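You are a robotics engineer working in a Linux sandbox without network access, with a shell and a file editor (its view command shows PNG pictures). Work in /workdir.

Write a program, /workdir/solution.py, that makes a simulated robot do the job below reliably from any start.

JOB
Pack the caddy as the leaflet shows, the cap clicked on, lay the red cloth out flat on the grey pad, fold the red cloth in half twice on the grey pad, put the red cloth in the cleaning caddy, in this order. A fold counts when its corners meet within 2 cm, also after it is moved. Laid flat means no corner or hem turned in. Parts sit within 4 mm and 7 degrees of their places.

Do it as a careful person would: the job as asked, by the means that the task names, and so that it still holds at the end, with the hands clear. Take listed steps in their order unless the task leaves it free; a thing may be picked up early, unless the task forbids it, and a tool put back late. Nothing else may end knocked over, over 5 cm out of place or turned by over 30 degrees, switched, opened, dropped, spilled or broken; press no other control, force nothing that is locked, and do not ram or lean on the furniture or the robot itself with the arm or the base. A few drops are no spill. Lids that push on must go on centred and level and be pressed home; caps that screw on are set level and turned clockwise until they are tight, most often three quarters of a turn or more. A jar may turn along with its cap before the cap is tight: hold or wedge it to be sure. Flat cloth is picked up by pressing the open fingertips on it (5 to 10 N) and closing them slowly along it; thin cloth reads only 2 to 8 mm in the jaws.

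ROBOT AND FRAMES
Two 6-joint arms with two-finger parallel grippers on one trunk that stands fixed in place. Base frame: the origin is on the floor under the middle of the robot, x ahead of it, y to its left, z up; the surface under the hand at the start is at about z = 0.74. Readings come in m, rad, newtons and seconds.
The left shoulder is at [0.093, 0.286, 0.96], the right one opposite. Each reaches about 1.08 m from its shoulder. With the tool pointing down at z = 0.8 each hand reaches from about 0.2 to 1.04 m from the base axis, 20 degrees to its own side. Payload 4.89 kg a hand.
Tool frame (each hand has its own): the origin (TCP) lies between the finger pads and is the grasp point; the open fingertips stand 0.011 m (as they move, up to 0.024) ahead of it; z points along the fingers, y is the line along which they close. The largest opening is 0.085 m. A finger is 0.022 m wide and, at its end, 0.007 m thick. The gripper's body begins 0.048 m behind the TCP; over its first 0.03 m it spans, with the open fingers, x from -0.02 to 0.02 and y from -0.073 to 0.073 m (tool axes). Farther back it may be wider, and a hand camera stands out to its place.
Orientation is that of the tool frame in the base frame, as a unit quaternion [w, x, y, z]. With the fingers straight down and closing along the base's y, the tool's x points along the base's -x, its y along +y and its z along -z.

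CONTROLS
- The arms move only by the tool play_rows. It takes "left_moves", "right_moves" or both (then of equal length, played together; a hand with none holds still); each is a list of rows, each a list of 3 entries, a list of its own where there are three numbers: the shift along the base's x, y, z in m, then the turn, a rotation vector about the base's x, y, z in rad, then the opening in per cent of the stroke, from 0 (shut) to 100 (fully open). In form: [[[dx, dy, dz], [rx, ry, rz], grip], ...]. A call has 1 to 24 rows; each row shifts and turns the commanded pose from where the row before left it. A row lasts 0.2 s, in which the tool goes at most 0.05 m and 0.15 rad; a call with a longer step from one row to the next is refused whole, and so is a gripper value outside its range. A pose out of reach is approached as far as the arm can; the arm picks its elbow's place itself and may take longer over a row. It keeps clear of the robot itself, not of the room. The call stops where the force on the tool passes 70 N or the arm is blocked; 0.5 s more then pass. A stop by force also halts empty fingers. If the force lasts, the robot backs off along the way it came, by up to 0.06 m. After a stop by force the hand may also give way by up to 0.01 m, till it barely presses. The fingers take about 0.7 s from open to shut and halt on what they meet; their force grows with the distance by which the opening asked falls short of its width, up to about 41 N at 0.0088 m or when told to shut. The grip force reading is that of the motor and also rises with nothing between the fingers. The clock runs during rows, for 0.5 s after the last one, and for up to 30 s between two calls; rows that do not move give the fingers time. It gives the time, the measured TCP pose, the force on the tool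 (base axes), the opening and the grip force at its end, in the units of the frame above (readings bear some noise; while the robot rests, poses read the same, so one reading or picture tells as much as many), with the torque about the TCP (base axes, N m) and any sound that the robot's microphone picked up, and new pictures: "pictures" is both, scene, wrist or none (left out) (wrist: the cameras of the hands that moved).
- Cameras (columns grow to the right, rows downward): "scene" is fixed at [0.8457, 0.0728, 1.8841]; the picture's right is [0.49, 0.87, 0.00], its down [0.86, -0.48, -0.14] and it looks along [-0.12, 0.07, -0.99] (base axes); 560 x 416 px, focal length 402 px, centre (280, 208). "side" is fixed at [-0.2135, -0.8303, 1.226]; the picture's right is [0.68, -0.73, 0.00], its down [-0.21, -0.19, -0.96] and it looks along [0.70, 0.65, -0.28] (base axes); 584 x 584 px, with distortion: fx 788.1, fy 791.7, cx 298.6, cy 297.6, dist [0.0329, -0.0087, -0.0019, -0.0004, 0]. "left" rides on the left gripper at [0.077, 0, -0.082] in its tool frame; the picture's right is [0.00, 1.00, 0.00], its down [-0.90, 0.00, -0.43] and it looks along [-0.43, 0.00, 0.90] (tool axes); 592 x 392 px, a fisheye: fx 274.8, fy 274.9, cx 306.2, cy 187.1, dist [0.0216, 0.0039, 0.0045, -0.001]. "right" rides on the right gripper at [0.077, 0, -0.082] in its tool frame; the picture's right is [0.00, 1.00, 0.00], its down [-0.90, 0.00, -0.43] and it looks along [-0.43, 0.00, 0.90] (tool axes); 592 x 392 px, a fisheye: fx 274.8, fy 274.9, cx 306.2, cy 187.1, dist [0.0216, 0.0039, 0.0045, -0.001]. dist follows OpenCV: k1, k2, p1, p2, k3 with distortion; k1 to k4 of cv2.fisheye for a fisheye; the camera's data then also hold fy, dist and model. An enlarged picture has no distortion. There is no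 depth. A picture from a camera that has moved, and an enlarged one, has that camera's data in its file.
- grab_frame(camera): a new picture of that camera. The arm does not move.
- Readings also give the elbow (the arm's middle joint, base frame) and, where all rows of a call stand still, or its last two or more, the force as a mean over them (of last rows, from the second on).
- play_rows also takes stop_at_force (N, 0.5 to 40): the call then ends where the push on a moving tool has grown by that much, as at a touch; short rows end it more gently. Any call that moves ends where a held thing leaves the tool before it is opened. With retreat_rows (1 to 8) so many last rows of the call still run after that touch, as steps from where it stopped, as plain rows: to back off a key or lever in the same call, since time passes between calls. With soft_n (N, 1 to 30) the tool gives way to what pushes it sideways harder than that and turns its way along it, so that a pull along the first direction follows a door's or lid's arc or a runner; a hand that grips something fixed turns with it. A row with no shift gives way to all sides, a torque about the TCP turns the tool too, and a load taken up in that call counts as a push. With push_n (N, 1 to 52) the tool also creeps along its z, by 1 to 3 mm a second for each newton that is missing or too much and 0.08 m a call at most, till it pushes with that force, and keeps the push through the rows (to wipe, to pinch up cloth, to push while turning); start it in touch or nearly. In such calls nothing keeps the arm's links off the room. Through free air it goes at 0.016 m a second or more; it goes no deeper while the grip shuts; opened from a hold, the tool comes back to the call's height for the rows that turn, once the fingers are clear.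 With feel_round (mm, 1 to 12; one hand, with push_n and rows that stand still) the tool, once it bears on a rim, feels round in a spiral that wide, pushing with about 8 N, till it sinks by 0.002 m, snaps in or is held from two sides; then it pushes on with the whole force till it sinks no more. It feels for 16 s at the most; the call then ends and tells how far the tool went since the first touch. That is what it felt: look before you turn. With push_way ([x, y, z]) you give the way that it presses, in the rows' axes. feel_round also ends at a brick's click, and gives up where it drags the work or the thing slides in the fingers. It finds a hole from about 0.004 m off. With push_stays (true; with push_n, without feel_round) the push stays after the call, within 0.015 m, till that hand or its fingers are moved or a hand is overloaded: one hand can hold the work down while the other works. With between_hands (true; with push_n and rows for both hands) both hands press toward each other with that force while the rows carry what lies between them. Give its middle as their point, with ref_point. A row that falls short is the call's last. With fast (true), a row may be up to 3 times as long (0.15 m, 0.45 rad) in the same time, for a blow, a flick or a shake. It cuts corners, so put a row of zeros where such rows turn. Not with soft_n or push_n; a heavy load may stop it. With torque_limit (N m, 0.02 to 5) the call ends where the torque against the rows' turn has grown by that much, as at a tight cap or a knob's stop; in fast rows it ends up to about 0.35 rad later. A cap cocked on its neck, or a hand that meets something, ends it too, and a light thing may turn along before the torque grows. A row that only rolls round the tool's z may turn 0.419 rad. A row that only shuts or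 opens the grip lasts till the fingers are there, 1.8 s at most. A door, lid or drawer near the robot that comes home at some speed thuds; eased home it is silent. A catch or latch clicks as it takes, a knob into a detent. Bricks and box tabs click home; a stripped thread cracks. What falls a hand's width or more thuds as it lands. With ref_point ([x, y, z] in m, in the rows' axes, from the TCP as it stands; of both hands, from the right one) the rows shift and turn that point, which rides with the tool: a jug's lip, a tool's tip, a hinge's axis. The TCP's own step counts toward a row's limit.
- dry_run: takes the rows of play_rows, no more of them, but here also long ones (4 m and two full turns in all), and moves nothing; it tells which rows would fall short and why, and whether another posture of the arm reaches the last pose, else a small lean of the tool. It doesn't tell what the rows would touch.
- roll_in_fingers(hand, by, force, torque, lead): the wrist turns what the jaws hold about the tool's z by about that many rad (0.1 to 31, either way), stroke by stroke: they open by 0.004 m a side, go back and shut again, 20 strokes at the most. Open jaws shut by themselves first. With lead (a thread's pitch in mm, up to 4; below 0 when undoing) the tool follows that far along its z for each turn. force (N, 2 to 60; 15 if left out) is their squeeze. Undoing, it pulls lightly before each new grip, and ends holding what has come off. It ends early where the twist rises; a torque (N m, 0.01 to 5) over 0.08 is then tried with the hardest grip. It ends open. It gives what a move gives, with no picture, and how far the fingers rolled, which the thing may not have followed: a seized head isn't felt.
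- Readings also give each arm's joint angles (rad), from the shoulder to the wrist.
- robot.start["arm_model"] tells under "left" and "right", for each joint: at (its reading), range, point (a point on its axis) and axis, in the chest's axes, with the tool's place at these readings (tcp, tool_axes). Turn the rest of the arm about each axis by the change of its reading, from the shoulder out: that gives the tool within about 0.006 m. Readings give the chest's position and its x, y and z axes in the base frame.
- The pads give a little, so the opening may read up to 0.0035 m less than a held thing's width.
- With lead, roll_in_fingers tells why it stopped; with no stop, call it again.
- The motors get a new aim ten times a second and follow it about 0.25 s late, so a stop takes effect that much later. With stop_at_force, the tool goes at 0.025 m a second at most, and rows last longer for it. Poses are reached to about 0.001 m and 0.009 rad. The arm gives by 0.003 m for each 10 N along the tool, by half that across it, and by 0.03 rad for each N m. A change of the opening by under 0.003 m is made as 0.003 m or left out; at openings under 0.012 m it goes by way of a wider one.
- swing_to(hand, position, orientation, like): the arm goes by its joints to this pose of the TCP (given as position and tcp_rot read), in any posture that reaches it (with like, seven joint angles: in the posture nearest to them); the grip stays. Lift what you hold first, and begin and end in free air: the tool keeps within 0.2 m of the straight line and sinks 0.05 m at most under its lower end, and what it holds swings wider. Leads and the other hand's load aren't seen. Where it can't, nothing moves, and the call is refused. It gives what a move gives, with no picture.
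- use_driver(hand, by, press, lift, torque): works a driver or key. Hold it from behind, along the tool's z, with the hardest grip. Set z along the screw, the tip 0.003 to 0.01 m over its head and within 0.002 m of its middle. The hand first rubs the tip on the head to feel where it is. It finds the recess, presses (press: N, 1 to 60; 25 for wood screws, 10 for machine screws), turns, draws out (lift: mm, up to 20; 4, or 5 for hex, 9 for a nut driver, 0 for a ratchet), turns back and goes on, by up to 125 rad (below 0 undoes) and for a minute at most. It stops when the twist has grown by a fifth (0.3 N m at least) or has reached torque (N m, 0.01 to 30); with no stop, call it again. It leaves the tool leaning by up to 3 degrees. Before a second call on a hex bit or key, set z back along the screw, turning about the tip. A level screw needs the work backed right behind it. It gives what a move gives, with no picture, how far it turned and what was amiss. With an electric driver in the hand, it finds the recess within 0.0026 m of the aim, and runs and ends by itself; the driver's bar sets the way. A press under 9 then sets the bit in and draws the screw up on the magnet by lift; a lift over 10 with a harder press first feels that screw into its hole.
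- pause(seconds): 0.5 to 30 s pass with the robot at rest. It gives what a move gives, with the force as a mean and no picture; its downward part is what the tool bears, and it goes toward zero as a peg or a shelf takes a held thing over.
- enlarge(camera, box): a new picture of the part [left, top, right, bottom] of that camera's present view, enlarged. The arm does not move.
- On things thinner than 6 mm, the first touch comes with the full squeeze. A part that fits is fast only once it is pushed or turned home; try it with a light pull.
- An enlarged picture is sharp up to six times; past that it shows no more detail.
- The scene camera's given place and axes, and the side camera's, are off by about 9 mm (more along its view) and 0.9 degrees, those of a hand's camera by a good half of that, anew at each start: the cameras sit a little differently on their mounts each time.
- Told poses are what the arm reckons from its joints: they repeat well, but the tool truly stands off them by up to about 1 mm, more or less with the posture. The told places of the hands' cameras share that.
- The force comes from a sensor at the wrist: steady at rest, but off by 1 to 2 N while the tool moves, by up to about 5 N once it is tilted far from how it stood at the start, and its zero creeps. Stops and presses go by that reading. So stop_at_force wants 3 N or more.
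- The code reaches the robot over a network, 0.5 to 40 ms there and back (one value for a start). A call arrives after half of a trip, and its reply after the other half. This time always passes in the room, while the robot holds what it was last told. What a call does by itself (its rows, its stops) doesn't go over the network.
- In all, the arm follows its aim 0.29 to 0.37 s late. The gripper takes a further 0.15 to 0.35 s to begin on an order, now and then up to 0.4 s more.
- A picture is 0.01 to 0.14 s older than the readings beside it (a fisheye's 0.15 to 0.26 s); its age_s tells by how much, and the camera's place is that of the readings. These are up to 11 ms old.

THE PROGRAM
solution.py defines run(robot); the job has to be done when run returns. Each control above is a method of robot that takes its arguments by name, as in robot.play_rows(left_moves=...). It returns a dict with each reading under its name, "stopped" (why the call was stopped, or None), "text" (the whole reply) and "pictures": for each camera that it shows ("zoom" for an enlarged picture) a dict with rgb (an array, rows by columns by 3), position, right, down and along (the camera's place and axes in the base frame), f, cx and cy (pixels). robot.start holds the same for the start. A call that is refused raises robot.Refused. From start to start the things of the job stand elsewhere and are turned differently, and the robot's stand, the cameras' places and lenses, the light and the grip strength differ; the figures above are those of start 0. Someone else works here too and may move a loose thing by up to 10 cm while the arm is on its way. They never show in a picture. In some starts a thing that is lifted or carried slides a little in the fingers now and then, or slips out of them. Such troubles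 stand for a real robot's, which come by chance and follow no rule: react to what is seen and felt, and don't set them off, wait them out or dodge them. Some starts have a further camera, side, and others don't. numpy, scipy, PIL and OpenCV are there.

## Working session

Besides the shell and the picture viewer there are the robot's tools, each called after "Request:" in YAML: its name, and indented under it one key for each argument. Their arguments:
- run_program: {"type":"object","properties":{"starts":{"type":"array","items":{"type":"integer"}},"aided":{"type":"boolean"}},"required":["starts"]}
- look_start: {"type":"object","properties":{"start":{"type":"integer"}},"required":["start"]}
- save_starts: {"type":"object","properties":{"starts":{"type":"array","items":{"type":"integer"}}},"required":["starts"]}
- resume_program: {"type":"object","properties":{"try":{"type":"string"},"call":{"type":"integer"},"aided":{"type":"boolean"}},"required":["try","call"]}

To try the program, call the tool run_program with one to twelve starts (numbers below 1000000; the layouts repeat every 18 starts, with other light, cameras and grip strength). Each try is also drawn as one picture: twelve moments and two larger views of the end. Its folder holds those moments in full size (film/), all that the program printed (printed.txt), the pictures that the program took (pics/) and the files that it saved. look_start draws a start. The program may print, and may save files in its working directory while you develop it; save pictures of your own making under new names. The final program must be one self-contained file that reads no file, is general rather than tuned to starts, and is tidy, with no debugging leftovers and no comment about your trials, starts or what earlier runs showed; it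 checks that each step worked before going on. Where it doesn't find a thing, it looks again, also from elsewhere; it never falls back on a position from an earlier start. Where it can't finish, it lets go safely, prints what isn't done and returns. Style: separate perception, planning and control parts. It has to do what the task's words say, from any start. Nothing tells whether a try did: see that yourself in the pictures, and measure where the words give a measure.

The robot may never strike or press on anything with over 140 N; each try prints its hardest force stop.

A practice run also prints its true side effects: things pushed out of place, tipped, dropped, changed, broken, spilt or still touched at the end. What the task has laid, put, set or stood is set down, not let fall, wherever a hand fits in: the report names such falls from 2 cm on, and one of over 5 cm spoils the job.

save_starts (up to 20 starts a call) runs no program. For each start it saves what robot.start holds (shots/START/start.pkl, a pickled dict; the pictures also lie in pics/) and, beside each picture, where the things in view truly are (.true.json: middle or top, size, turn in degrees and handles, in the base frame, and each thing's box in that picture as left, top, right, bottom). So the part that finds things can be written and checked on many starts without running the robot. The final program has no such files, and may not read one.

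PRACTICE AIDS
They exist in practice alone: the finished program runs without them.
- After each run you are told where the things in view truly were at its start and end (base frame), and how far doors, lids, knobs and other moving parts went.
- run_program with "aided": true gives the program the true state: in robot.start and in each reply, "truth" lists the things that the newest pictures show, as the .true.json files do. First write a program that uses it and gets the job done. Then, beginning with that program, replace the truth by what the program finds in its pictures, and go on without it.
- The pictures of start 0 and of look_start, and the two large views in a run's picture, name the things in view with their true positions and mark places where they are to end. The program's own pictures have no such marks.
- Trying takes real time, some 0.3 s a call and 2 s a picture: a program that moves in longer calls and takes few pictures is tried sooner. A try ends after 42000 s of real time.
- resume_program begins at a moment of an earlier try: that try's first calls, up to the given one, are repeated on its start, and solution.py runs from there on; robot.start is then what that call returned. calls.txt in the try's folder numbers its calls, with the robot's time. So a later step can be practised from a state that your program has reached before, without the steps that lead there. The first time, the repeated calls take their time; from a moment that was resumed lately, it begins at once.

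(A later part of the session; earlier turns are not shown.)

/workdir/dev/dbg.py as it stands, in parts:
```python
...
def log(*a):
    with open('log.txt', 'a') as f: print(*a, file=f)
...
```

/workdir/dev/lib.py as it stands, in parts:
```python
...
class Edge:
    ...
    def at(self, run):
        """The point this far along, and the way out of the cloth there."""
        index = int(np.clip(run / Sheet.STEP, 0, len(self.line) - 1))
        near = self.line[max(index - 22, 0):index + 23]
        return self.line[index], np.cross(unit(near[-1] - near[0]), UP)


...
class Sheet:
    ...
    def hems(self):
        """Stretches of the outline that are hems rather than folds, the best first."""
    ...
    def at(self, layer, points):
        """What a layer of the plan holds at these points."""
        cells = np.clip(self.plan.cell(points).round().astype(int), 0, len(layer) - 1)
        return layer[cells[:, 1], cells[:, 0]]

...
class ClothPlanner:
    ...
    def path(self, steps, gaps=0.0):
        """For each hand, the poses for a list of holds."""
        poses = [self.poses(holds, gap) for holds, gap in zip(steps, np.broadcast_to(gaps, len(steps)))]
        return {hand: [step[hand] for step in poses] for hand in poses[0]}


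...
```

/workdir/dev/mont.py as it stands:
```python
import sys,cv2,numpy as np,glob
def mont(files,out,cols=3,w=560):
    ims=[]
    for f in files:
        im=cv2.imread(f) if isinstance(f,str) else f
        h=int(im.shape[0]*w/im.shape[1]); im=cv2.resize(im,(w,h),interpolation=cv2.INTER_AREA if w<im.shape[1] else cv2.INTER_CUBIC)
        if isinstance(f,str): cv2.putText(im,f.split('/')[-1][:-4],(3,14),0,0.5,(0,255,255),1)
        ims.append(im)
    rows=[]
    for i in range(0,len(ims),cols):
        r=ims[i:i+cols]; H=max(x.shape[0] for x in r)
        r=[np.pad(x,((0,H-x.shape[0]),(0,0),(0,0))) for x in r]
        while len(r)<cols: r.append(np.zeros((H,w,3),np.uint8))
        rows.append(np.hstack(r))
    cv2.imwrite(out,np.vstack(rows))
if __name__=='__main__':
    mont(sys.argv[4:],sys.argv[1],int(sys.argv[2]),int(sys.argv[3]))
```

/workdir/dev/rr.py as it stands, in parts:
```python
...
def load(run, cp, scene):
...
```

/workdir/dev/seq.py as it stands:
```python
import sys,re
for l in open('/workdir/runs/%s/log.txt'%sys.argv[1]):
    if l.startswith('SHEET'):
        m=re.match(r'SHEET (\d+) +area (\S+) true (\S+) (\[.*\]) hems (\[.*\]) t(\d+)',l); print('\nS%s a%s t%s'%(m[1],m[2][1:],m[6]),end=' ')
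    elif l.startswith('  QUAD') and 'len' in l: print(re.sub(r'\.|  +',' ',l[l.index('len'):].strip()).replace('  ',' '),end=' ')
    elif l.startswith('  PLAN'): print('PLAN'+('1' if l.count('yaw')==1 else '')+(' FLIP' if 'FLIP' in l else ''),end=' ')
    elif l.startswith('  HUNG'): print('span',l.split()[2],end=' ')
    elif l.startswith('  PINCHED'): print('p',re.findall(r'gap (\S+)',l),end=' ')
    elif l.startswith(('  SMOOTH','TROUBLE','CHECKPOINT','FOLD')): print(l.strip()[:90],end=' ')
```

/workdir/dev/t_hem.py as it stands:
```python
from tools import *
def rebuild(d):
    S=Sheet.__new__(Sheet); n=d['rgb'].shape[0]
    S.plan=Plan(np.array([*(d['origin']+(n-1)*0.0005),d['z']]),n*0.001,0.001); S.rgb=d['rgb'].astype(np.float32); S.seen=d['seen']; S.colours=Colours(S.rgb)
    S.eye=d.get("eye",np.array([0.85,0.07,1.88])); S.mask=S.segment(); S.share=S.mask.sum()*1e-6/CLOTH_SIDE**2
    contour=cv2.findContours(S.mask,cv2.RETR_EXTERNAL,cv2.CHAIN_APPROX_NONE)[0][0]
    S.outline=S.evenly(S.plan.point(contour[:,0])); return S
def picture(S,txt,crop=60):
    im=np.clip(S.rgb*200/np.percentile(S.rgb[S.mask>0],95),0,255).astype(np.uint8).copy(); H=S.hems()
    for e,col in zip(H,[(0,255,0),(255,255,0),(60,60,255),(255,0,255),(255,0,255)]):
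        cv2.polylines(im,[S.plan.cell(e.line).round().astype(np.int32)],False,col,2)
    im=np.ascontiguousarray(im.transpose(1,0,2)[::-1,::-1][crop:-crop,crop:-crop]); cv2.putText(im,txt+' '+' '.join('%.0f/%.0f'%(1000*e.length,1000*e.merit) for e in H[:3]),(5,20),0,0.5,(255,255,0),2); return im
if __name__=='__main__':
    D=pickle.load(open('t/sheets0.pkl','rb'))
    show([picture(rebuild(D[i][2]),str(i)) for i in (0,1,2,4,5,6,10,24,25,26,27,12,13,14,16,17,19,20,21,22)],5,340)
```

View /workdir/v/a.png

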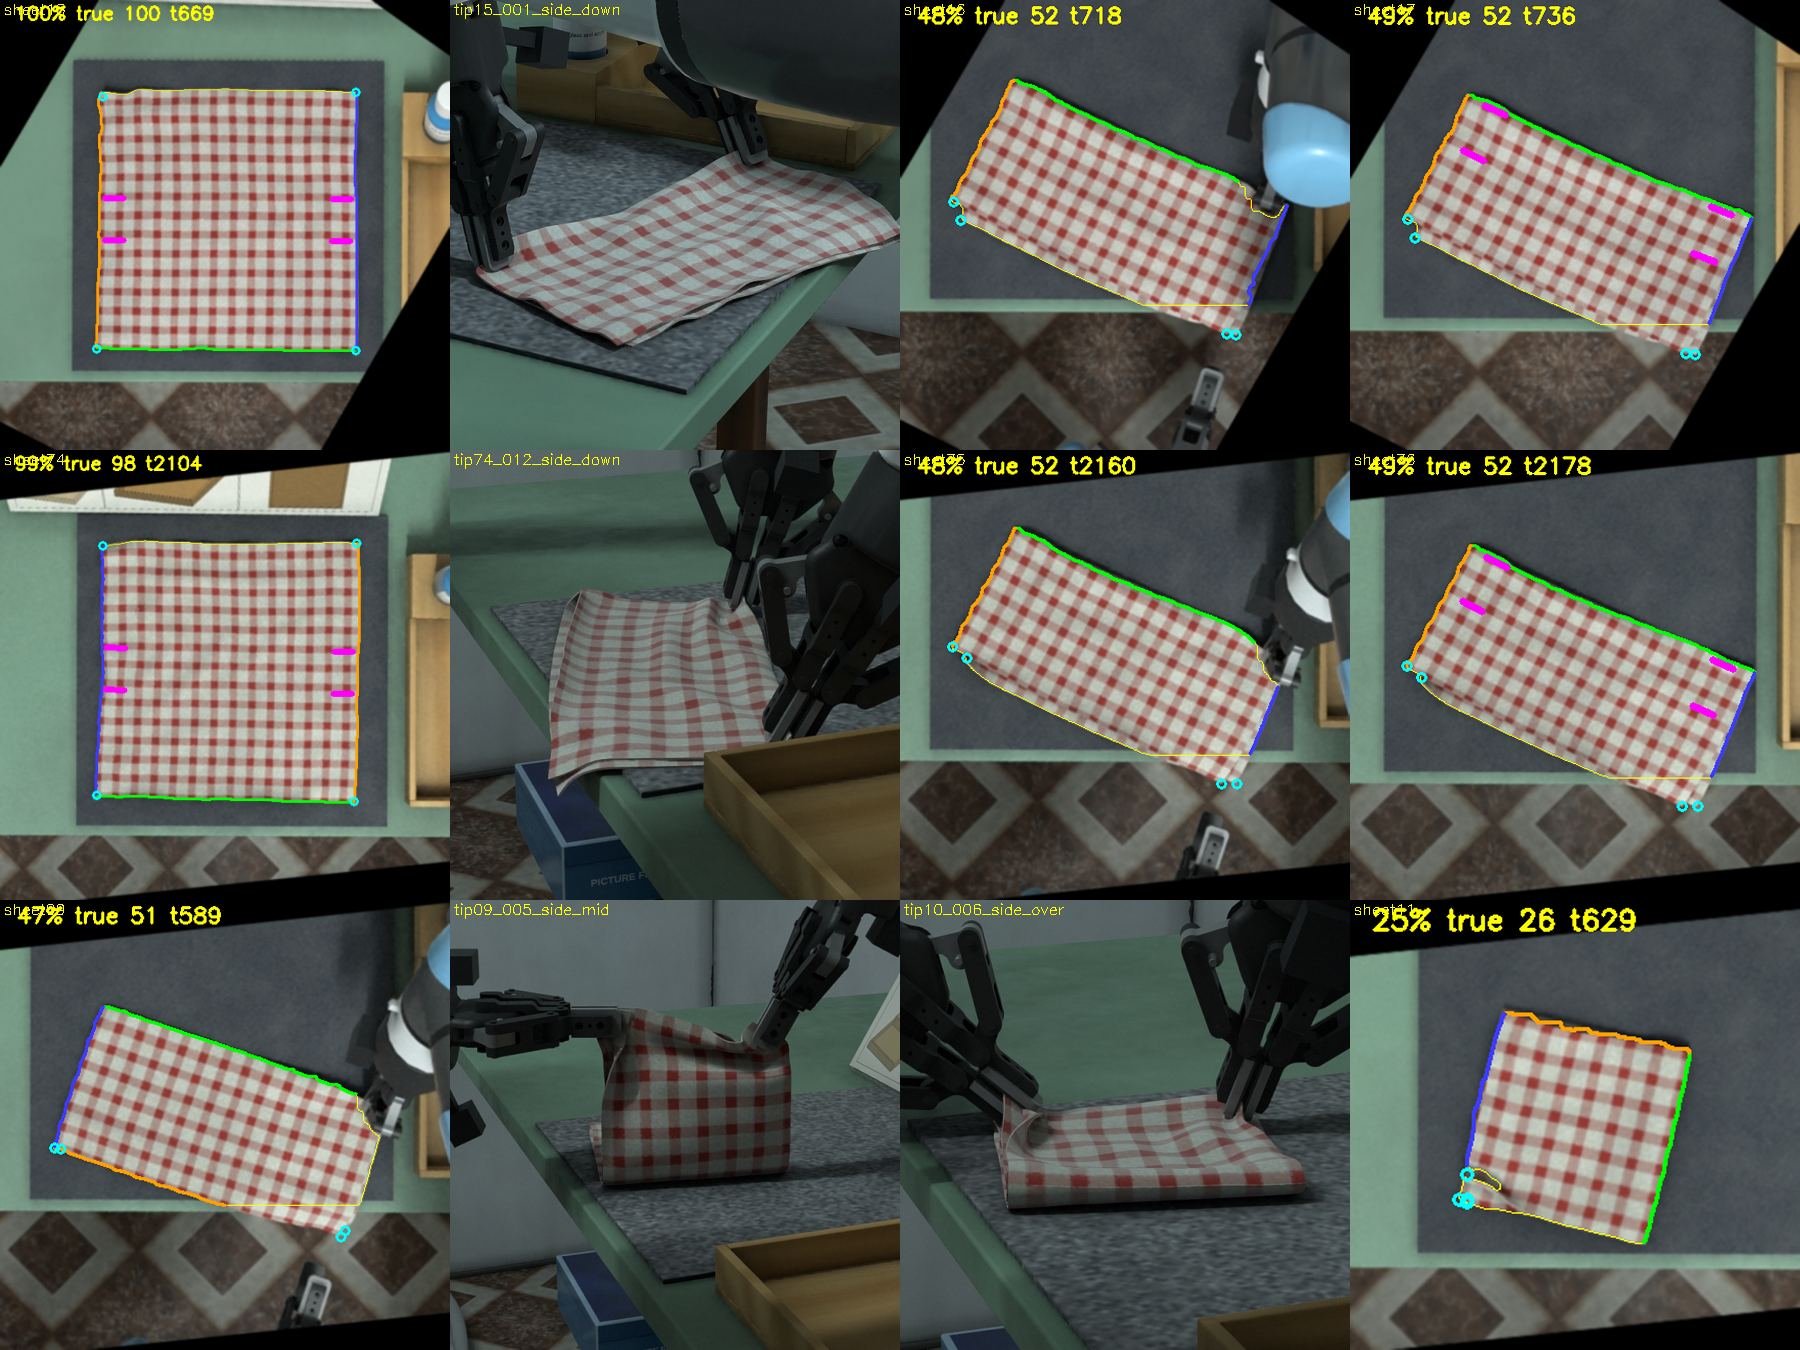

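```bash
cd /workdir/dev; cat > t5.py <<'E'
import glob,re,sys,numpy as np
np.set_printoptions(linewidth=220)
def C(l): return np.array(eval(re.search(r'\[\[.*?\]\]',l).group(0)),float)
for fn in sorted(sum((glob.glob('/workdir/runs/%s_*/log.txt'%r) for r in sys.argv[1:]),[])):
    L=open(fn).readlines()
    for i,l in enumerate(L):
        if not l.startswith('FOLD 1'): continue
        k=max(j for j in range(i) if L[j].startswith('  SHOT down')); s=max(j for j in range(i) if L[j].startswith('SHEET'))
        pl=max(j for j in range(i) if L[j].startswith('  PLAN'))
        D,S=C(L[k]),C(L[s]); mv=np.linalg.norm((S-D)[:,:2],axis=1).max()
        print(fn[14:-8],'moved %2.0f'%mv,re.findall(r'gap ([\d.]+)',L[k]),'yaw',re.findall(r'yaw (\S+)',L[pl]),'lean',re.findall(r'swing \S+ lean (\S+)',L[pl]),' | '.join(re.search(r'([lr]) \[ ?\S+ +\S+ +(\S+?) *\] gap (\S+) gf \S+ F (\[.*?\])',x).expand(r'\1 \2 \3 \4') for x in L[k+1:k+4]))
E
python3 t5.py 047 048 049
```

```text
047_start39 moved  1 ['2.4', '2.4'] yaw ['1.57', '1.57'] lean ['0.00', '0.00'] l 0.7769 22.4 [ 0.4  1.3 -0.3] | l 0.7737 22.4 [-0.4  0.6  0.6] | l 0.8133 22.4 [ 0.4  0.1 -0.2]
047_start40 moved  0 ['2.3', '2.3'] yaw ['-1.58', '1.57'] lean ['0.00', '0.00'] r 0.7775 22.4 [-0.9 -0.5 -1.2] | r 0.773 22.4 [-0.7 -0.6 -0.5] | r 0.8125 22.4 [-0.3 -0.8 -1. ]
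047_start40 moved  1 ['2.3', '2.3'] yaw ['-1.59', '1.55'] lean ['0.00', '0.00'] r 0.7759 22.4 [-1.  -0.8 -1.4] | r 0.7731 22.4 [-0.8 -0.4 -1.1] | r 0.8132 22.4 [-0.7 -0.5 -1.1]
047_start41 moved  1 ['2.8', '2.8'] yaw ['1.57', '1.57'] lean ['0.00', '0.00'] l 0.7759 21.6 [-0.9 -0.7  0.1] | l 0.7715 21.6 [-0.5 -0.6 -0.2] | l 0.8115 21.6 [-0.2 -1.1 -0.2]
047_start41 moved  1 ['2.8', '2.3'] yaw ['1.55', '1.55'] lean ['0.00', '0.00'] l 0.7762 21.6 [-0.4 -0.7  0.3] | l 0.7714 21.6 [ 0.2  0.1 -0.1] | l 0.8116 21.6 [-0.2 -0.3  0.5]
047_start42 moved  1 ['2.9', '2.4'] yaw ['1.57', '1.57'] lean ['0.00', '0.00'] l 0.7762 21.6 [-0.5  0.7  0.5] | l 0.7709 21.6 [-1.1  1.1  0.9] | l 0.8113 21.6 [-0.8  0.2  0.8]
047_start42 moved  0 ['2.9', '2.9'] yaw ['1.57', '1.57'] lean ['0.00', '0.00'] l 0.7761 22.1 [-1.4  0.9  0.4] | l 0.7708 22.1 [-1.9  0.8  0.7] | l 0.8106 22.1 [-1.1  0.6  0.4]
047_start43 moved  0 ['2.9', '2.9'] yaw ['-1.57', '1.57'] lean ['0.00', '0.00'] r 0.7772 21.6 [ 0.8 -0.8 -1. ] | r 0.7747 21.6 [ 0.2 -0.2 -0.3] | r 0.8124 21.6 [ 0.  -0.5 -0.7]
047_start43 moved  1 ['2.9', '2.9'] yaw ['-1.57', '1.57'] lean ['0.00', '0.00'] r 0.7769 21.6 [ 0.6  0.1 -0.5] | r 0.7738 21.6 [ 0.3  0.5 -0.2] | r 0.8143 21.6 [0.6 0.4 0.1]
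047_start46 moved  1 ['2.9', '2.9'] yaw ['-1.57', '1.57'] lean ['0.00', '0.00'] r 0.7775 22.0 [0.  0.6 0. ] | r 0.7739 22.0 [-0.3 -0.4  0.9] | r 0.8132 22.0 [-0.1 -0.8 -0.1]
047_start46 moved  1 ['2.9', '2.9'] yaw ['-1.58', '1.56'] lean ['0.00', '0.00'] r 0.7767 22.0 [-1.2  0.5  0.6] | r 0.7745 22.0 [-0.3 -0.3  1. ] | r 0.8136 22.0 [0.  0.3 0.6]
047_start47 moved  0 ['2.8', '2.8'] yaw ['-1.59', '1.56'] lean ['0.00', '0.00'] r 0.7765 22.0 [-0.7  0.5  0.6] | r 0.7737 22.0 [-0.8  0.7  0.9] | r 0.8131 22.0 [-0.8  0.3  0.1]
047_start48 moved  0 ['2.3', '2.3'] yaw ['1.56', '1.56'] lean ['0.00', '0.00'] l 0.7765 22.4 [-0.2  0.9 -0.7] | l 0.7732 22.4 [-0.5  1.2 -0.8] | l 0.8125 22.4 [-0.3  1.  -0.2]
047_start51 moved  0 ['2.4', '2.4'] yaw ['1.57', '1.57'] lean ['0.00', '0.00'] l 0.7766 22.4 [0.2 0.5 0.1] | l 0.772 22.4 [-0.2  0.3  0.1] | l 0.8127 22.4 [-0.2  0.7  0. ]
047_start53 moved  1 ['2.8', '2.4'] yaw ['1.57', '1.57'] lean ['0.00', '0.00'] l 0.776 21.6 [ 1.   0.7 -0.9] | l 0.7716 21.6 [ 1.1  1.  -0.7] | l 0.8122 21.6 [ 0.8  0.4 -0.3]
048_start54 moved  2 ['2.4', '2.0'] yaw ['-1.57', '1.57'] lean ['0.00', '0.00'] r 0.7768 22.0 [0.2 0.9 0. ] | r 0.7738 22.0 [ 0.1  1.1 -0.1] | r 0.8123 22.0 [-0.4  0.6 -0.1]
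048_start54 moved  1 ['2.4', '2.4'] yaw ['-1.58', '1.56'] lean ['0.00', '0.00'] r 0.777 22.4 [0.8 0.8 0.2] | r 0.7738 22.4 [0.2 0.7 0.1] | r 0.8127 22.4 [ 0.8  0.2 -0.8]
048_start55 moved  1 ['2.7', '2.7'] yaw ['1.56', '1.56'] lean ['0.00', '0.00'] l 0.7772 21.5 [-0.6 -0.4  0. ] | l 0.7731 21.5 [-0.2 -0.1  0.1] | l 0.8127 21.5 [ 0.  -0.6  0.1]
048_start56 moved  2 ['2.8', '2.5'] yaw ['1.56', '1.56'] lean ['0.00', '0.00'] l 0.7773 22.0 [ 0.7  0.9 -1.6] | l 0.7732 22.0 [ 0.1  1.2 -0.9] | l 0.8134 22.0 [-0.3  0.4 -1. ]
048_start57 moved  0 ['2.7', '2.7'] yaw ['1.57', '1.57'] lean ['0.00', '0.00'] l 0.7768 21.6 [-1.3 -0.3  0.6] | l 0.7727 21.6 [-1.6 -0.2  0.5] | l 0.8128 21.6 [-1.2 -0.4  0. ]
048_start58 moved  0 ['2.3', '2.3'] yaw ['-1.59', '1.55'] lean ['0.00', '0.00'] r 0.777 22.4 [ 0.3  0.8 -1. ] | r 0.7752 22.4 [-0.2  0.5 -0.3] | r 0.8133 22.4 [ 0.   0.4 -0.3]
048_start59 moved  1 ['2.0', '2.8'] yaw ['1.56', '1.56'] lean ['0.00', '0.00'] l 0.7755 22.0 [-0.6 -0.8  1.6] | l 0.7708 22.0 [-0.6  0.6  0.4] | l 0.8113 22.0 [-0.7 -0.3  1.2]
048_start61 moved  1 ['2.5', '2.5'] yaw ['-1.57', '1.58'] lean ['0.00', '0.00'] r 0.777 22.4 [-1.1 -0.7 -0.8] | r 0.7731 22.4 [-1.3 -0.7 -0.4] | r 0.8125 22.4 [-0.7 -0.1 -0.3]
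048_start62 moved  1 ['2.9', '2.9'] yaw ['1.58', '1.58'] lean ['0.00', '0.00'] l 0.7768 21.6 [-1.7 -0.3 -0.9] | l 0.7735 21.6 [-1.5 -0.2 -0.7] | l 0.8138 21.6 [-1.3 -0.3 -1. ]
048_start64 moved  0 ['2.6', '2.6'] yaw ['-1.57', '1.57'] lean ['0.00', '0.00'] r 0.7769 22.4 [-0.5 -0.2 -1.2] | r 0.7741 22.4 [-1.  -0.5 -0.3] | r 0.8136 22.4 [-0.6  0.3  0. ]
048_start66 moved  0 ['2.3', '2.3'] yaw ['1.58', '1.58'] lean ['0.00', '0.00'] l 0.7774 22.2 [-0.9 -0.2 -0.8] | l 0.7735 22.2 [-0.8  0.6 -0.4] | l 0.8128 22.2 [-1.  -0.7 -0.1]
048_start68 moved  1 ['2.4', '2.4'] yaw ['-1.56', '1.58'] lean ['0.00', '0.00'] r 0.776 22.5 [-0.4 -0.8 -0.4] | r 0.773 22.5 [-1.   0.  -0.4] | r 0.8119 22.5 [-0.2 -0.2 -0.4]
049_start73 moved  1 ['2.4', '2.4'] yaw ['1.57', '1.57'] lean ['0.00', '0.00'] l 0.7759 22.4 [-0.1 -0.2 -0.1] | l 0.7717 22.4 [-0.3  0.  -0.3] | l 0.8112 22.4 [ 0.2 -0.8 -0.8]
049_start74 moved  1 ['2.9', '2.3'] yaw ['1.57', '1.57'] lean ['0.00', '0.00'] l 0.7762 22.1 [ 0.  -0.4 -0.4] | l 0.7737 22.1 [-0.4 -0.1 -0.1] | l 0.8134 22.1 [-0.3 -0.3  0.1]
049_start76 moved  0 ['2.8', '2.4'] yaw ['-1.55', '1.59'] lean ['0.00', '0.00'] r 0.7775 22.4 [-1.4 -0.8  0.9] | r 0.7739 22.4 [-1.3 -1.   0.8] | r 0.8134 22.4 [-1.7 -0.7  1.2]
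049_start76 moved  2 ['2.0', '2.4'] yaw ['-1.57', '1.57'] lean ['0.00', '0.00'] r 0.777 22.4 [-1.1 -0.8  0.4] | r 0.774 22.4 [-0.9 -0.8  0.9] | r 0.813 22.4 [-1.1 -0.8  0.5]
049_start78 moved  1 ['2.7', '2.7'] yaw ['1.58', '1.58'] lean ['0.00', '0.00'] l 0.7752 21.6 [0.3 1.1 1.5] | l 0.7726 21.6 [ 0.3 -0.3  0.5] | l 0.8109 21.6 [-0.4  0.  -0.5]
049_start80 moved  1 ['2.9', '2.9'] yaw ['1.56', '1.56'] lean ['0.00', '0.00'] l 0.7773 22.1 [ 0.  -0.1  0.7] | l 0.7736 22.1 [ 0.3 -0.3  1. ] | l 0.8129 22.1 [-0.2 -0.5  0.2]
049_start81 moved  0 ['2.5', '2.5'] yaw ['1.56', '1.56'] lean ['0.00', '0.00'] l 0.7767 22.4 [0.5 0.4 0. ] | l 0.7737 22.4 [-0.3 -0.2 -0.3] | l 0.8136 22.4 [ 0.4  0.  -0.5]
049_start82 moved  0 ['2.9', '2.9'] yaw ['-1.57', '1.57'] lean ['0.00', '0.00'] r 0.7769 21.6 [-0.1 -0.9  0. ] | r 0.7726 21.6 [-0.2 -1.1  0.5] | r 0.8123 21.6 [ 0.4 -0.9 -0.2]
049_start83 moved  1 ['2.4', '2.4'] yaw ['-1.59', '1.56'] lean ['0.00', '0.00'] r 0.7769 22.4 [-2.6 -0.6  1. ] | r 0.773 22.4 [-1.3 -0.2  0.8] | r 0.8124 22.4 [-1.6 -0.2  0.5]
049_start83 moved  1 ['2.4', '2.4'] yaw ['-1.56', '1.58'] lean ['0.00', '0.00'] r 0.7767 22.4 [-1.9  0.3  1.3] | r 0.7727 22.4 [-1.   0.2  0.8] | r 0.8129 22.4 [-0.7 -0.1  0.9]
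049_start85 moved  0 ['2.9', '2.9'] yaw ['1.56', '1.56'] lean ['0.00', '0.00'] l 0.7771 21.6 [-0.3  1.4  0.3] | l 0.7742 21.6 [-0.3  1.4  0.2] | l 0.813 21.6 [ 0.1  0.8 -0.3]
049_start87 moved 41 ['2.0', '2.3'] yaw ['1.56', '1.56'] lean ['0.00', '0.00'] l 0.7765 22.0 [-1.2  0.5 -0.6] | l 0.7729 22.0 [-1.1  0.   0.6] | l 0.8116 22.0 [-0.1 -0.2 -0.2]
049_start87 moved  0 ['2.9', '2.9'] yaw ['1.56', '1.56'] lean ['0.00', '0.00'] l 0.7764 22.0 [-1.   0.8 -0.3] | l 0.7723 21.6 [-0.3  0.1 -0.3] | l 0.8115 21.6 [-0.4  0.2 -0.2]
049_start88 moved  0 ['2.8', '2.8'] yaw ['1.57', '1.57'] lean ['0.00', '0.00'] l 0.7775 21.7 [0.2 0.7 0.4] | l 0.7733 21.7 [ 0.2 -1.2  0.3] | l 0.8136 21.7 [ 0.3 -0.1  0.4]
049_start89 moved  0 ['2.4', '2.4'] yaw ['1.56', '1.56'] lean ['0.00', '0.00'] l 0.776 22.4 [-0.1 -0.6 -0.1] | l 0.7722 22.4 [-0.3 -0.8  0. ] | l 0.8111 22.4 [ 0.2 -0.8  0. ]
049_start89 moved 35 ['2.4', '2.8'] yaw ['1.55', '1.55'] lean ['0.00', '0.00'] l 0.7758 22.4 [-0.2  0.1  0.2] | l 0.7721 22.4 [-0.4  0.   0.8] | l 0.811 22.4 [0.1 0.5 0.6]
```

```bash
cd /workdir/dev; cat > t6.py <<'E'
from tools import *
import t_cloth,re,os
rows=[]
for fn in sorted(glob.glob('/workdir/runs/04[4-9]_*/log.txt')+glob.glob('/workdir/runs/05*/log.txt')):
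    D=os.path.dirname(fn); ev=[]; last=None; folded=False
    for l in open(fn):
        if l.startswith('SHEET'): m=re.match(r'SHEET (\d+) +area (\S+)',l); last=(int(m[1]),float(m[2]))
        elif l.startswith('  PLAN'):
            pts=[np.array([float(v) for v in x.split()]) for x in re.findall(r'[lr] \[(.*?)\] yaw',l)]
            ev.append(dict(n=last[0],share=last[1],pts=pts,flip='FLIP' in l,span=0,gaps=[],folded=folded))
        elif l.startswith('  HUNG') and ev: ev[-1]['span']=float(l.split()[2]); ev[-1]['gaps']=re.findall(r'gap (\S+)',l)
        elif l.startswith('FOLD 1'): folded=True; ev[-1]['fold']=True
    for i,e in enumerate(ev):
        if e['share']>0.9 or e.get('fold'): continue
        togo=next((j-i for j in range(i,len(ev)) if ev[j]['share']>0.9),None)
        try: S=t_cloth.rebuild(pickle.load(open(D+'/sheet%02d.pkl'%e['n'],'rb')))
        except Exception: continue
        kind,L,mer,near='one' if len(e['pts'])==1 else 'ends',0,0,0
        if kind=='ends':
            for h in S.hems():
                a,b=h.at(0.03)[0],h.at(h.length-0.03)[0]; d=cdist(np.array([a,b])[:,:2],np.array(e['pts'])[:,:2])
                if min(max(d[0,0],d[1,1]),max(d[0,1],d[1,0]))<0.056 and h.length>0.12: kind,L,mer,near='hem',h.length,h.merit,h.at(h.length/2)[1][0]<-0.8; break
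        rows.append((D[14:],e['n'],kind,L,mer,bool(near),e['share'],ev[i+1]['share'] if i+1<len(ev) else None,togo,e['span'],e['gaps'],e['folded'],ev[i-1]['span'] if i else 0))
pickle.dump(rows,open('/tmp/rows.pkl','wb'))
E
time python3 t6.py; cat > t7.py <<'E'
import pickle,numpy as np
R=[r for r in pickle.load(open('/tmp/rows.pkl','rb')) if r[7] is not None]
def cls(r):
    if r[2]!='hem': return r[2]
    return 'hem%s%s'%('<16' if r[3]<0.16 else '<20' if r[3]<0.2 else '<26' if r[3]<0.26 else '>26',' near' if r[5] and r[1]>1 else '')
for folded in (False,True):
  for lo,hi in ((0,0.3),(0.3,0.45),(0.45,0.6),(0.6,0.9)):
    print('folded' if folded else 'fresh',lo,hi)
    for c in sorted(set(map(cls,R))):
        Q=[r for r in R if cls(r)==c and lo<=r[6]<hi and r[11]==folded]
        if Q: print('   %-12s n %2d  share %.2f -> %.2f  togo %.1f (%s) span %.2f'%(c,len(Q),np.mean([r[6] for r in Q]),np.mean([r[7] for r in Q]),np.mean([r[8] or 12 for r in Q]),' '.join(str(r[8]) for r in Q[:16]),np.mean([r[9] for r in Q])))
E
python3 t7.py
```

```text
fresh 0 0.3
   ends         n 14  share 0.22 -> 0.33  togo 7.1 (8 7 5 4 2 9 8 3 9 8 15 14 4 3) span 0.22
   hem<16       n  8  share 0.23 -> 0.33  togo 6.4 (6 4 3 5 4 4 13 12) span 0.06
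   hem<20       n  9  share 0.23 -> 0.48  togo 3.1 (2 5 3 4 2 2 3 5 2) span 0.12
   hem<20 near  n  1  share 0.23 -> 0.36  togo 7.0 (7) span 0.06
   hem<26       n 16  share 0.24 -> 0.59  togo 2.6 (3 2 3 3 3 3 2 3 2 3 2 2 3 3 2 2) span 0.16
fresh 0.3 0.45
   ends         n  7  share 0.38 -> 0.46  togo 3.1 (2 2 2 6 5 3 2) span 0.25
   hem<16       n  4  share 0.40 -> 0.35  togo 7.2 (3 6 11 9) span 0.07
   hem<16 near  n  2  share 0.34 -> 0.36  togo 7.0 (4 10) span 0.07
   hem<20       n  5  share 0.37 -> 0.50  togo 5.0 (3 7 5 8 2) span 0.14
   hem<20 near  n  4  share 0.42 -> 0.43  togo 5.5 (7 6 5 4) span 0.12
   hem<26       n  3  share 0.37 -> 0.57  togo 3.3 (3 3 4) span 0.22
   hem>26       n  1  share 0.45 -> 0.88  togo 3.0 (3) span 0.24
fresh 0.45 0.6
   hem<20       n  1  share 0.56 -> 0.67  togo 2.0 (2) span 0.13
   hem<26       n 21  share 0.52 -> 0.78  togo 1.8 (1 2 4 2 1 1 2 1 2 4 3 2 1 2 2 1) span 0.17
   hem<26 near  n  1  share 0.51 -> 0.51  togo 2.0 (2) span 0.17
   hem>26       n  4  share 0.53 -> 0.91  togo 2.2 (6 1 1 1) span 0.22
fresh 0.6 0.9
   hem<26       n 13  share 0.69 -> 0.82  togo 2.2 (5 4 3 2 1 2 1 1 3 1 2 2 1) span 0.19
   hem>26       n 20  share 0.72 -> 0.98  togo 1.1 (1 1 1 1 1 1 1 1 2 1 1 1 1 1 1 1) span 0.22
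   hem>26 near  n  2  share 0.88 -> 0.85  togo 1.5 (1 2) span 0.23
folded 0 0.3
   ends         n  9  share 0.24 -> 0.40  togo 10.4 (None 6 None None None None 4 15 9) span 0.21
   hem<16       n 11  share 0.22 -> 0.27  togo 10.1 (None 7 5 6 None None None None None 5 16) span 0.08
   hem<16 near  n  1  share 0.24 -> 0.27  togo 5.0 (5) span 0.08
   hem<26       n  1  share 0.27 -> 0.43  togo 4.0 (4) span 0.15
   hem>26       n  3  share 0.27 -> 0.37  togo 12.0 (None None None) span 0.21
   hem>26 near  n  3  share 0.26 -> 0.31  togo 9.0 (3 None None) span 0.23
   one          n  5  share 0.23 -> 0.30  togo 10.8 (6 None None None 12) span 0.00
folded 0.3 0.45
   ends         n  4  share 0.34 -> 0.42  togo 10.2 (None None 6 11) span 0.22
   hem<16       n  6  share 0.39 -> 0.39  togo 10.8 (None None 16 None 7 6) span 0.08
   hem<16 near  n  3  share 0.36 -> 0.37  togo 9.3 (4 None None) span 0.07
   hem<20       n  3  share 0.44 -> 0.56  togo 8.0 (None 8 4) span 0.12
   hem<20 near  n  4  share 0.36 -> 0.46  togo 9.2 (2 None None 11) span 0.13
   hem<26       n 10  share 0.40 -> 0.52  togo 7.7 (5 3 3 None 2 13 5 17 12 5) span 0.17
   hem<26 near  n  2  share 0.42 -> 0.62  togo 6.5 (3 10) span 0.15
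   hem>26       n  2  share 0.37 -> 0.56  togo 7.5 (3 None) span 0.23
   hem>26 near  n  1  share 0.30 -> 0.38  togo 18.0 (18) span 0.23
   one          n  3  share 0.41 -> 0.30  togo 9.7 (7 10 None) span 0.00
folded 0.45 0.6
   hem<16       n  1  share 0.46 -> 0.39  togo 14.0 (14) span 0.08
   hem<16 near  n  1  share 0.55 -> 0.41  togo 8.0 (8) span 0.08
   hem<20       n  5  share 0.55 -> 0.52  togo 10.2 (2 None None 13 None) span 0.13
   hem<20 near  n  4  share 0.47 -> 0.40  togo 6.8 (4 3 None 8) span 0.11
   hem<26       n  9  share 0.51 -> 0.62  togo 6.7 (4 3 None None 1 4 15 7 2) span 0.17
   hem<26 near  n  4  share 0.51 -> 0.50  togo 9.2 (9 14 5 9) span 0.16
   hem>26       n  9  share 0.51 -> 0.49  togo 9.3 (1 None None 4 10 None 19 2 None) span 0.22
   hem>26 near  n  3  share 0.52 -> 0.51  togo 4.3 (6 4 3) span 0.20
folded 0.6 0.9
   hem<20       n  1  share 0.74 -> 0.63  togo 3.0 (3) span 0.13
   hem<26       n  6  share 0.64 -> 0.65  togo 5.2 (1 2 12 11 2 3) span 0.18
   hem<26 near  n  1  share 0.71 -> 0.75  togo 2.0 (2) span 0.24
   hem>26       n  9  share 0.71 -> 0.92  togo 1.1 (2 1 1 1 1 1 1 1 1) span 0.22
   hem>26 near  n  2  share 0.84 -> 0.76  togo 2.0 (2 2) span 0.23
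real	0m13.118s
user	0m11.589s
sys	0m0.568s
```

```bash
cd /workdir/runs; for d in 047_* 048_* 049_start74 049_start83 049_start78 049_start80; do python3 ../dev/seq.py $d | sed "s/'//g" | grep -A1 SMOOTH | grep -v '^--' | sed "s/^/${d:2:1}_${d:9} /; s/SMOOTH [a-z]* \[ *\([-0-9.]*\) *\([-0-9.]*\)[^]]*\]/SM(\1,\2)/" | cut -c1-150; done
```

```text
7_42 S44 a.004 t1405 len [294 299 296 297 ] blunt [ 1 2 3 11 ] ragged 8 SM(0.6775,-0.23) 
7_42 S45 a.008 t1423 len [295 296 298 298 ] blunt [ 1 3 4 12 ] ragged 9 SM(0.6718,-0.2352) 
7_42 S46 a.008 t1441 len [295 296 298 298 ] blunt [ 1 3 4 12 ] ragged 8 CHECKPOINT flat t 1441.2 pics 141 real 6697 PLAN p [2.9, 2.9] 
7_43 S36 a.999 t1106 len [291 296 298 298 ] blunt [ 2 2 5 15 ] ragged 10 SM(0.6309,-0.134) 
7_43 S37 a.996 t1125 len [293 300 298 294 ] blunt [ 2 2 0 14 ] ragged 10 SM(0.6067,-0.1617) 
7_43 S38 a.942 t1144 len [292 274 299 283 ] blunt [3 2 0 0 ] ragged 3 PLAN FLIP p [2.3, 2.3] span 0.230 
7_43 S42 a.010 t1230 len [296 296 297 299 ] blunt [12 3 2 2 ] ragged 9 SM(0.929,-0.1314) 
7_43 S43 a.008 t1249 len [297 295 297 297 ] blunt [11 3 2 2 ] ragged 8 SM(0.9458,-0.1496) 
7_43 S44 a.007 t1268 len [297 295 297 298 ] blunt [12 4 2 3 ] ragged 9 
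7_48 S40 a.996 t1143 len [298 299 290 295 ] blunt [ 2 5 12 3 ] ragged 11 SM(0.6293,0.1102) 
7_48 S41 a.993 t1158 len [299 298 290 292 ] blunt [ 2 5 10 4 ] ragged 9 SM(0.6143,0.1224) 
7_48 S42 a.994 t1173 len [298 298 291 293 ] blunt [2 6 0 3 ] ragged 9 
8_54 S26 a.990 t910 len [287 298 296 297 ] blunt [ 3 4 6 10 ] ragged 7 SM(0.923,-0.1287) [0.0129 0.0044 0.0056 0.01  ] 
8_54 S27 a.995 t940 len [289 297 300 295 ] blunt [2 4 5 8 ] ragged 6 
8_56 S28 a.995 t870 len [290 299 296 296 ] blunt [5 4 9 4 ] ragged 8 SM(0.9261,0.108) [0.0045 0.013  0.0093 0.0104] 
8_56 S29 a.996 t898 len [289 297 299 297 ] blunt [ 5 2 10 5 ] ragged 7 SM(0.8997,0.0837) [0.0069 0.01   0.0095 0.0052] 
8_56 S30 a.945 t925 len [289 282 299 280 ] blunt [5 2 0 0 ] ragged 4 PLAN p [1.9, 2.5] span 0.204 
8_56 S37 a.992 t1061 len [287 298 298 296 ] blunt [5 2 8 4 ] ragged 7 SM(0.9249,0.107) [0.0054 0.0142 0.0076 0.0065] 
8_56 S38 a.993 t1089 len [288 295 301 297 ] blunt [5 2 8 0 ] ragged 8 PLAN p [1.9, 1.9] span 0.225 
8_58 S26 a.992 t818 len [292 294 296 297 ] blunt [17 0 5 6 ] ragged 12 SM(0.9266,-0.1294) [0.0167 0.0045 0.0053 0.006 ] 
8_58 S27 a.934 t848 len [280 289 291 284 ] blunt [7 2 0 3 ] ragged 5 SM(0.8877,0.1743) [0.0069 0.0286 0.     0.0237] 
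8_58 S28 a.880 t876 len [286 258 294 271 ] blunt [7 1 0 0 ] ragged 5 PLAN p [2.1, 2.3] span 0.231 
8_58 S32 a.991 t960 len [290 295 296 296 ] blunt [9 2 6 3 ] ragged 6 SM(0.9251,0.1557) [0.0093 0.0111 0.0059 0.0049] 
8_58 S33 a.989 t988 len [290 293 298 295 ] blunt [9 2 6 3 ] ragged 6 SM(0.9018,-0.1559) [0.0093 0.009  0.0061 0.0034] 
8_58 S34 a.940 t1016 len [286 282 289 289 ] blunt [8 2 0 0 ] ragged 5 PLAN FLIP p [3.6, 2.3] span 0.224 
8_58 S38 a.979 t1108 len [298 295 282 298 ] blunt [4 5 1 8 ] ragged 8 SM(0.6266,-0.1256) [0.0045 0.0052 0.01   0.0145] 
8_58 S39 a.988 t1140 len [297 295 290 291 ] blunt [1 6 0 2 ] ragged 4 CHECKPOINT flat t 1139.6 pics 124 real 4009 PLAN p [2.3, 2.3] 
9_74 S23 a.990 t747 len [287 298 297 295 ] blunt [0 5 2 2 ] ragged 5 SM(0.9206,0.107) [0.005  0.024  0.0009 0.0101] 
9_74 S24 a.978 t775 len [287 295 295 290 ] blunt [1 3 0 0 ] ragged 5 SM(0.8812,-0.2067) [0.0202 0.0051 0.0009 0.0006] 
9_74 S25 a.880 t804 len [287 266 295 260 ] blunt [1 1 0 0 ] ragged 4 PLAN p [2.9, 2.1] span 0.231 
9_74 S32 a.992 t944 len [288 293 297 301 ] blunt [ 3 0 12 2 ] ragged 9 SM(0.9236,0.1127) [0.0087 0.0105 0.0104 0.0025] 
9_74 S33 a.982 t972 len [286 290 299 298 ] blunt [ 3 0 10 3 ] ragged 8 SM(0.8987,-0.195) [0.0186 0.0036 0.0159 0.0039] 
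9_74 S34 a.950 t1000 len [290 282 299 281 ] blunt [2 1 0 0 ] ragged 6 PLAN FLIP p [2.9, 2.9] span 0.227 
9_74 S38 a.004 t1085 len [295 296 295 299 ] blunt [ 2 12 2 1 ] ragged 9 SM(0.9243,0.1154) [0.0064 0.0193 0.0003 0.0024] 
9_74 S39 a.007 t1114 len [295 295 297 294 ] blunt [2 8 3 1 ] ragged 7 SM(0.8951,0.0829) [0.0067 0.0149 0.001  0.0044] 
9_74 S40 a.915 t1141 len [285 275 296 274 ] blunt [4 8 0 0 ] ragged 6 PLAN FLIP p [2.3, 2.1] span 0.228 
9_83 S65 a.985 t1772 len [288 293 298 296 ] blunt [11 7 4 4 ] ragged 9 SM(0.9259,-0.0768) [0.0166 0.0164 0.0063 0.0048] 
9_83 S66 a.985 t1800 len [288 295 299 291 ] blunt [5 8 0 3 ] ragged 7 SM(0.8936,0.2371) [0.0118 0.0165 0.0029 0.0036] 
9_83 S67 a.907 t1829 len [290 266 298 272 ] blunt [5 3 0 0 ] ragged 4 PLAN FLIP p [2.8, 2.4] span 0.230 
9_78 S16 a.008 t721 len [295 297 298 297 ] blunt [1 9 4 3 ] ragged 6 SM(0.9774,0.0613) [0.0068 0.0148 0.0019 0.007 ] 
9_78 S17 a.007 t749 len [293 295 300 296 ] blunt [1 6 5 2 ] ragged 4 
```

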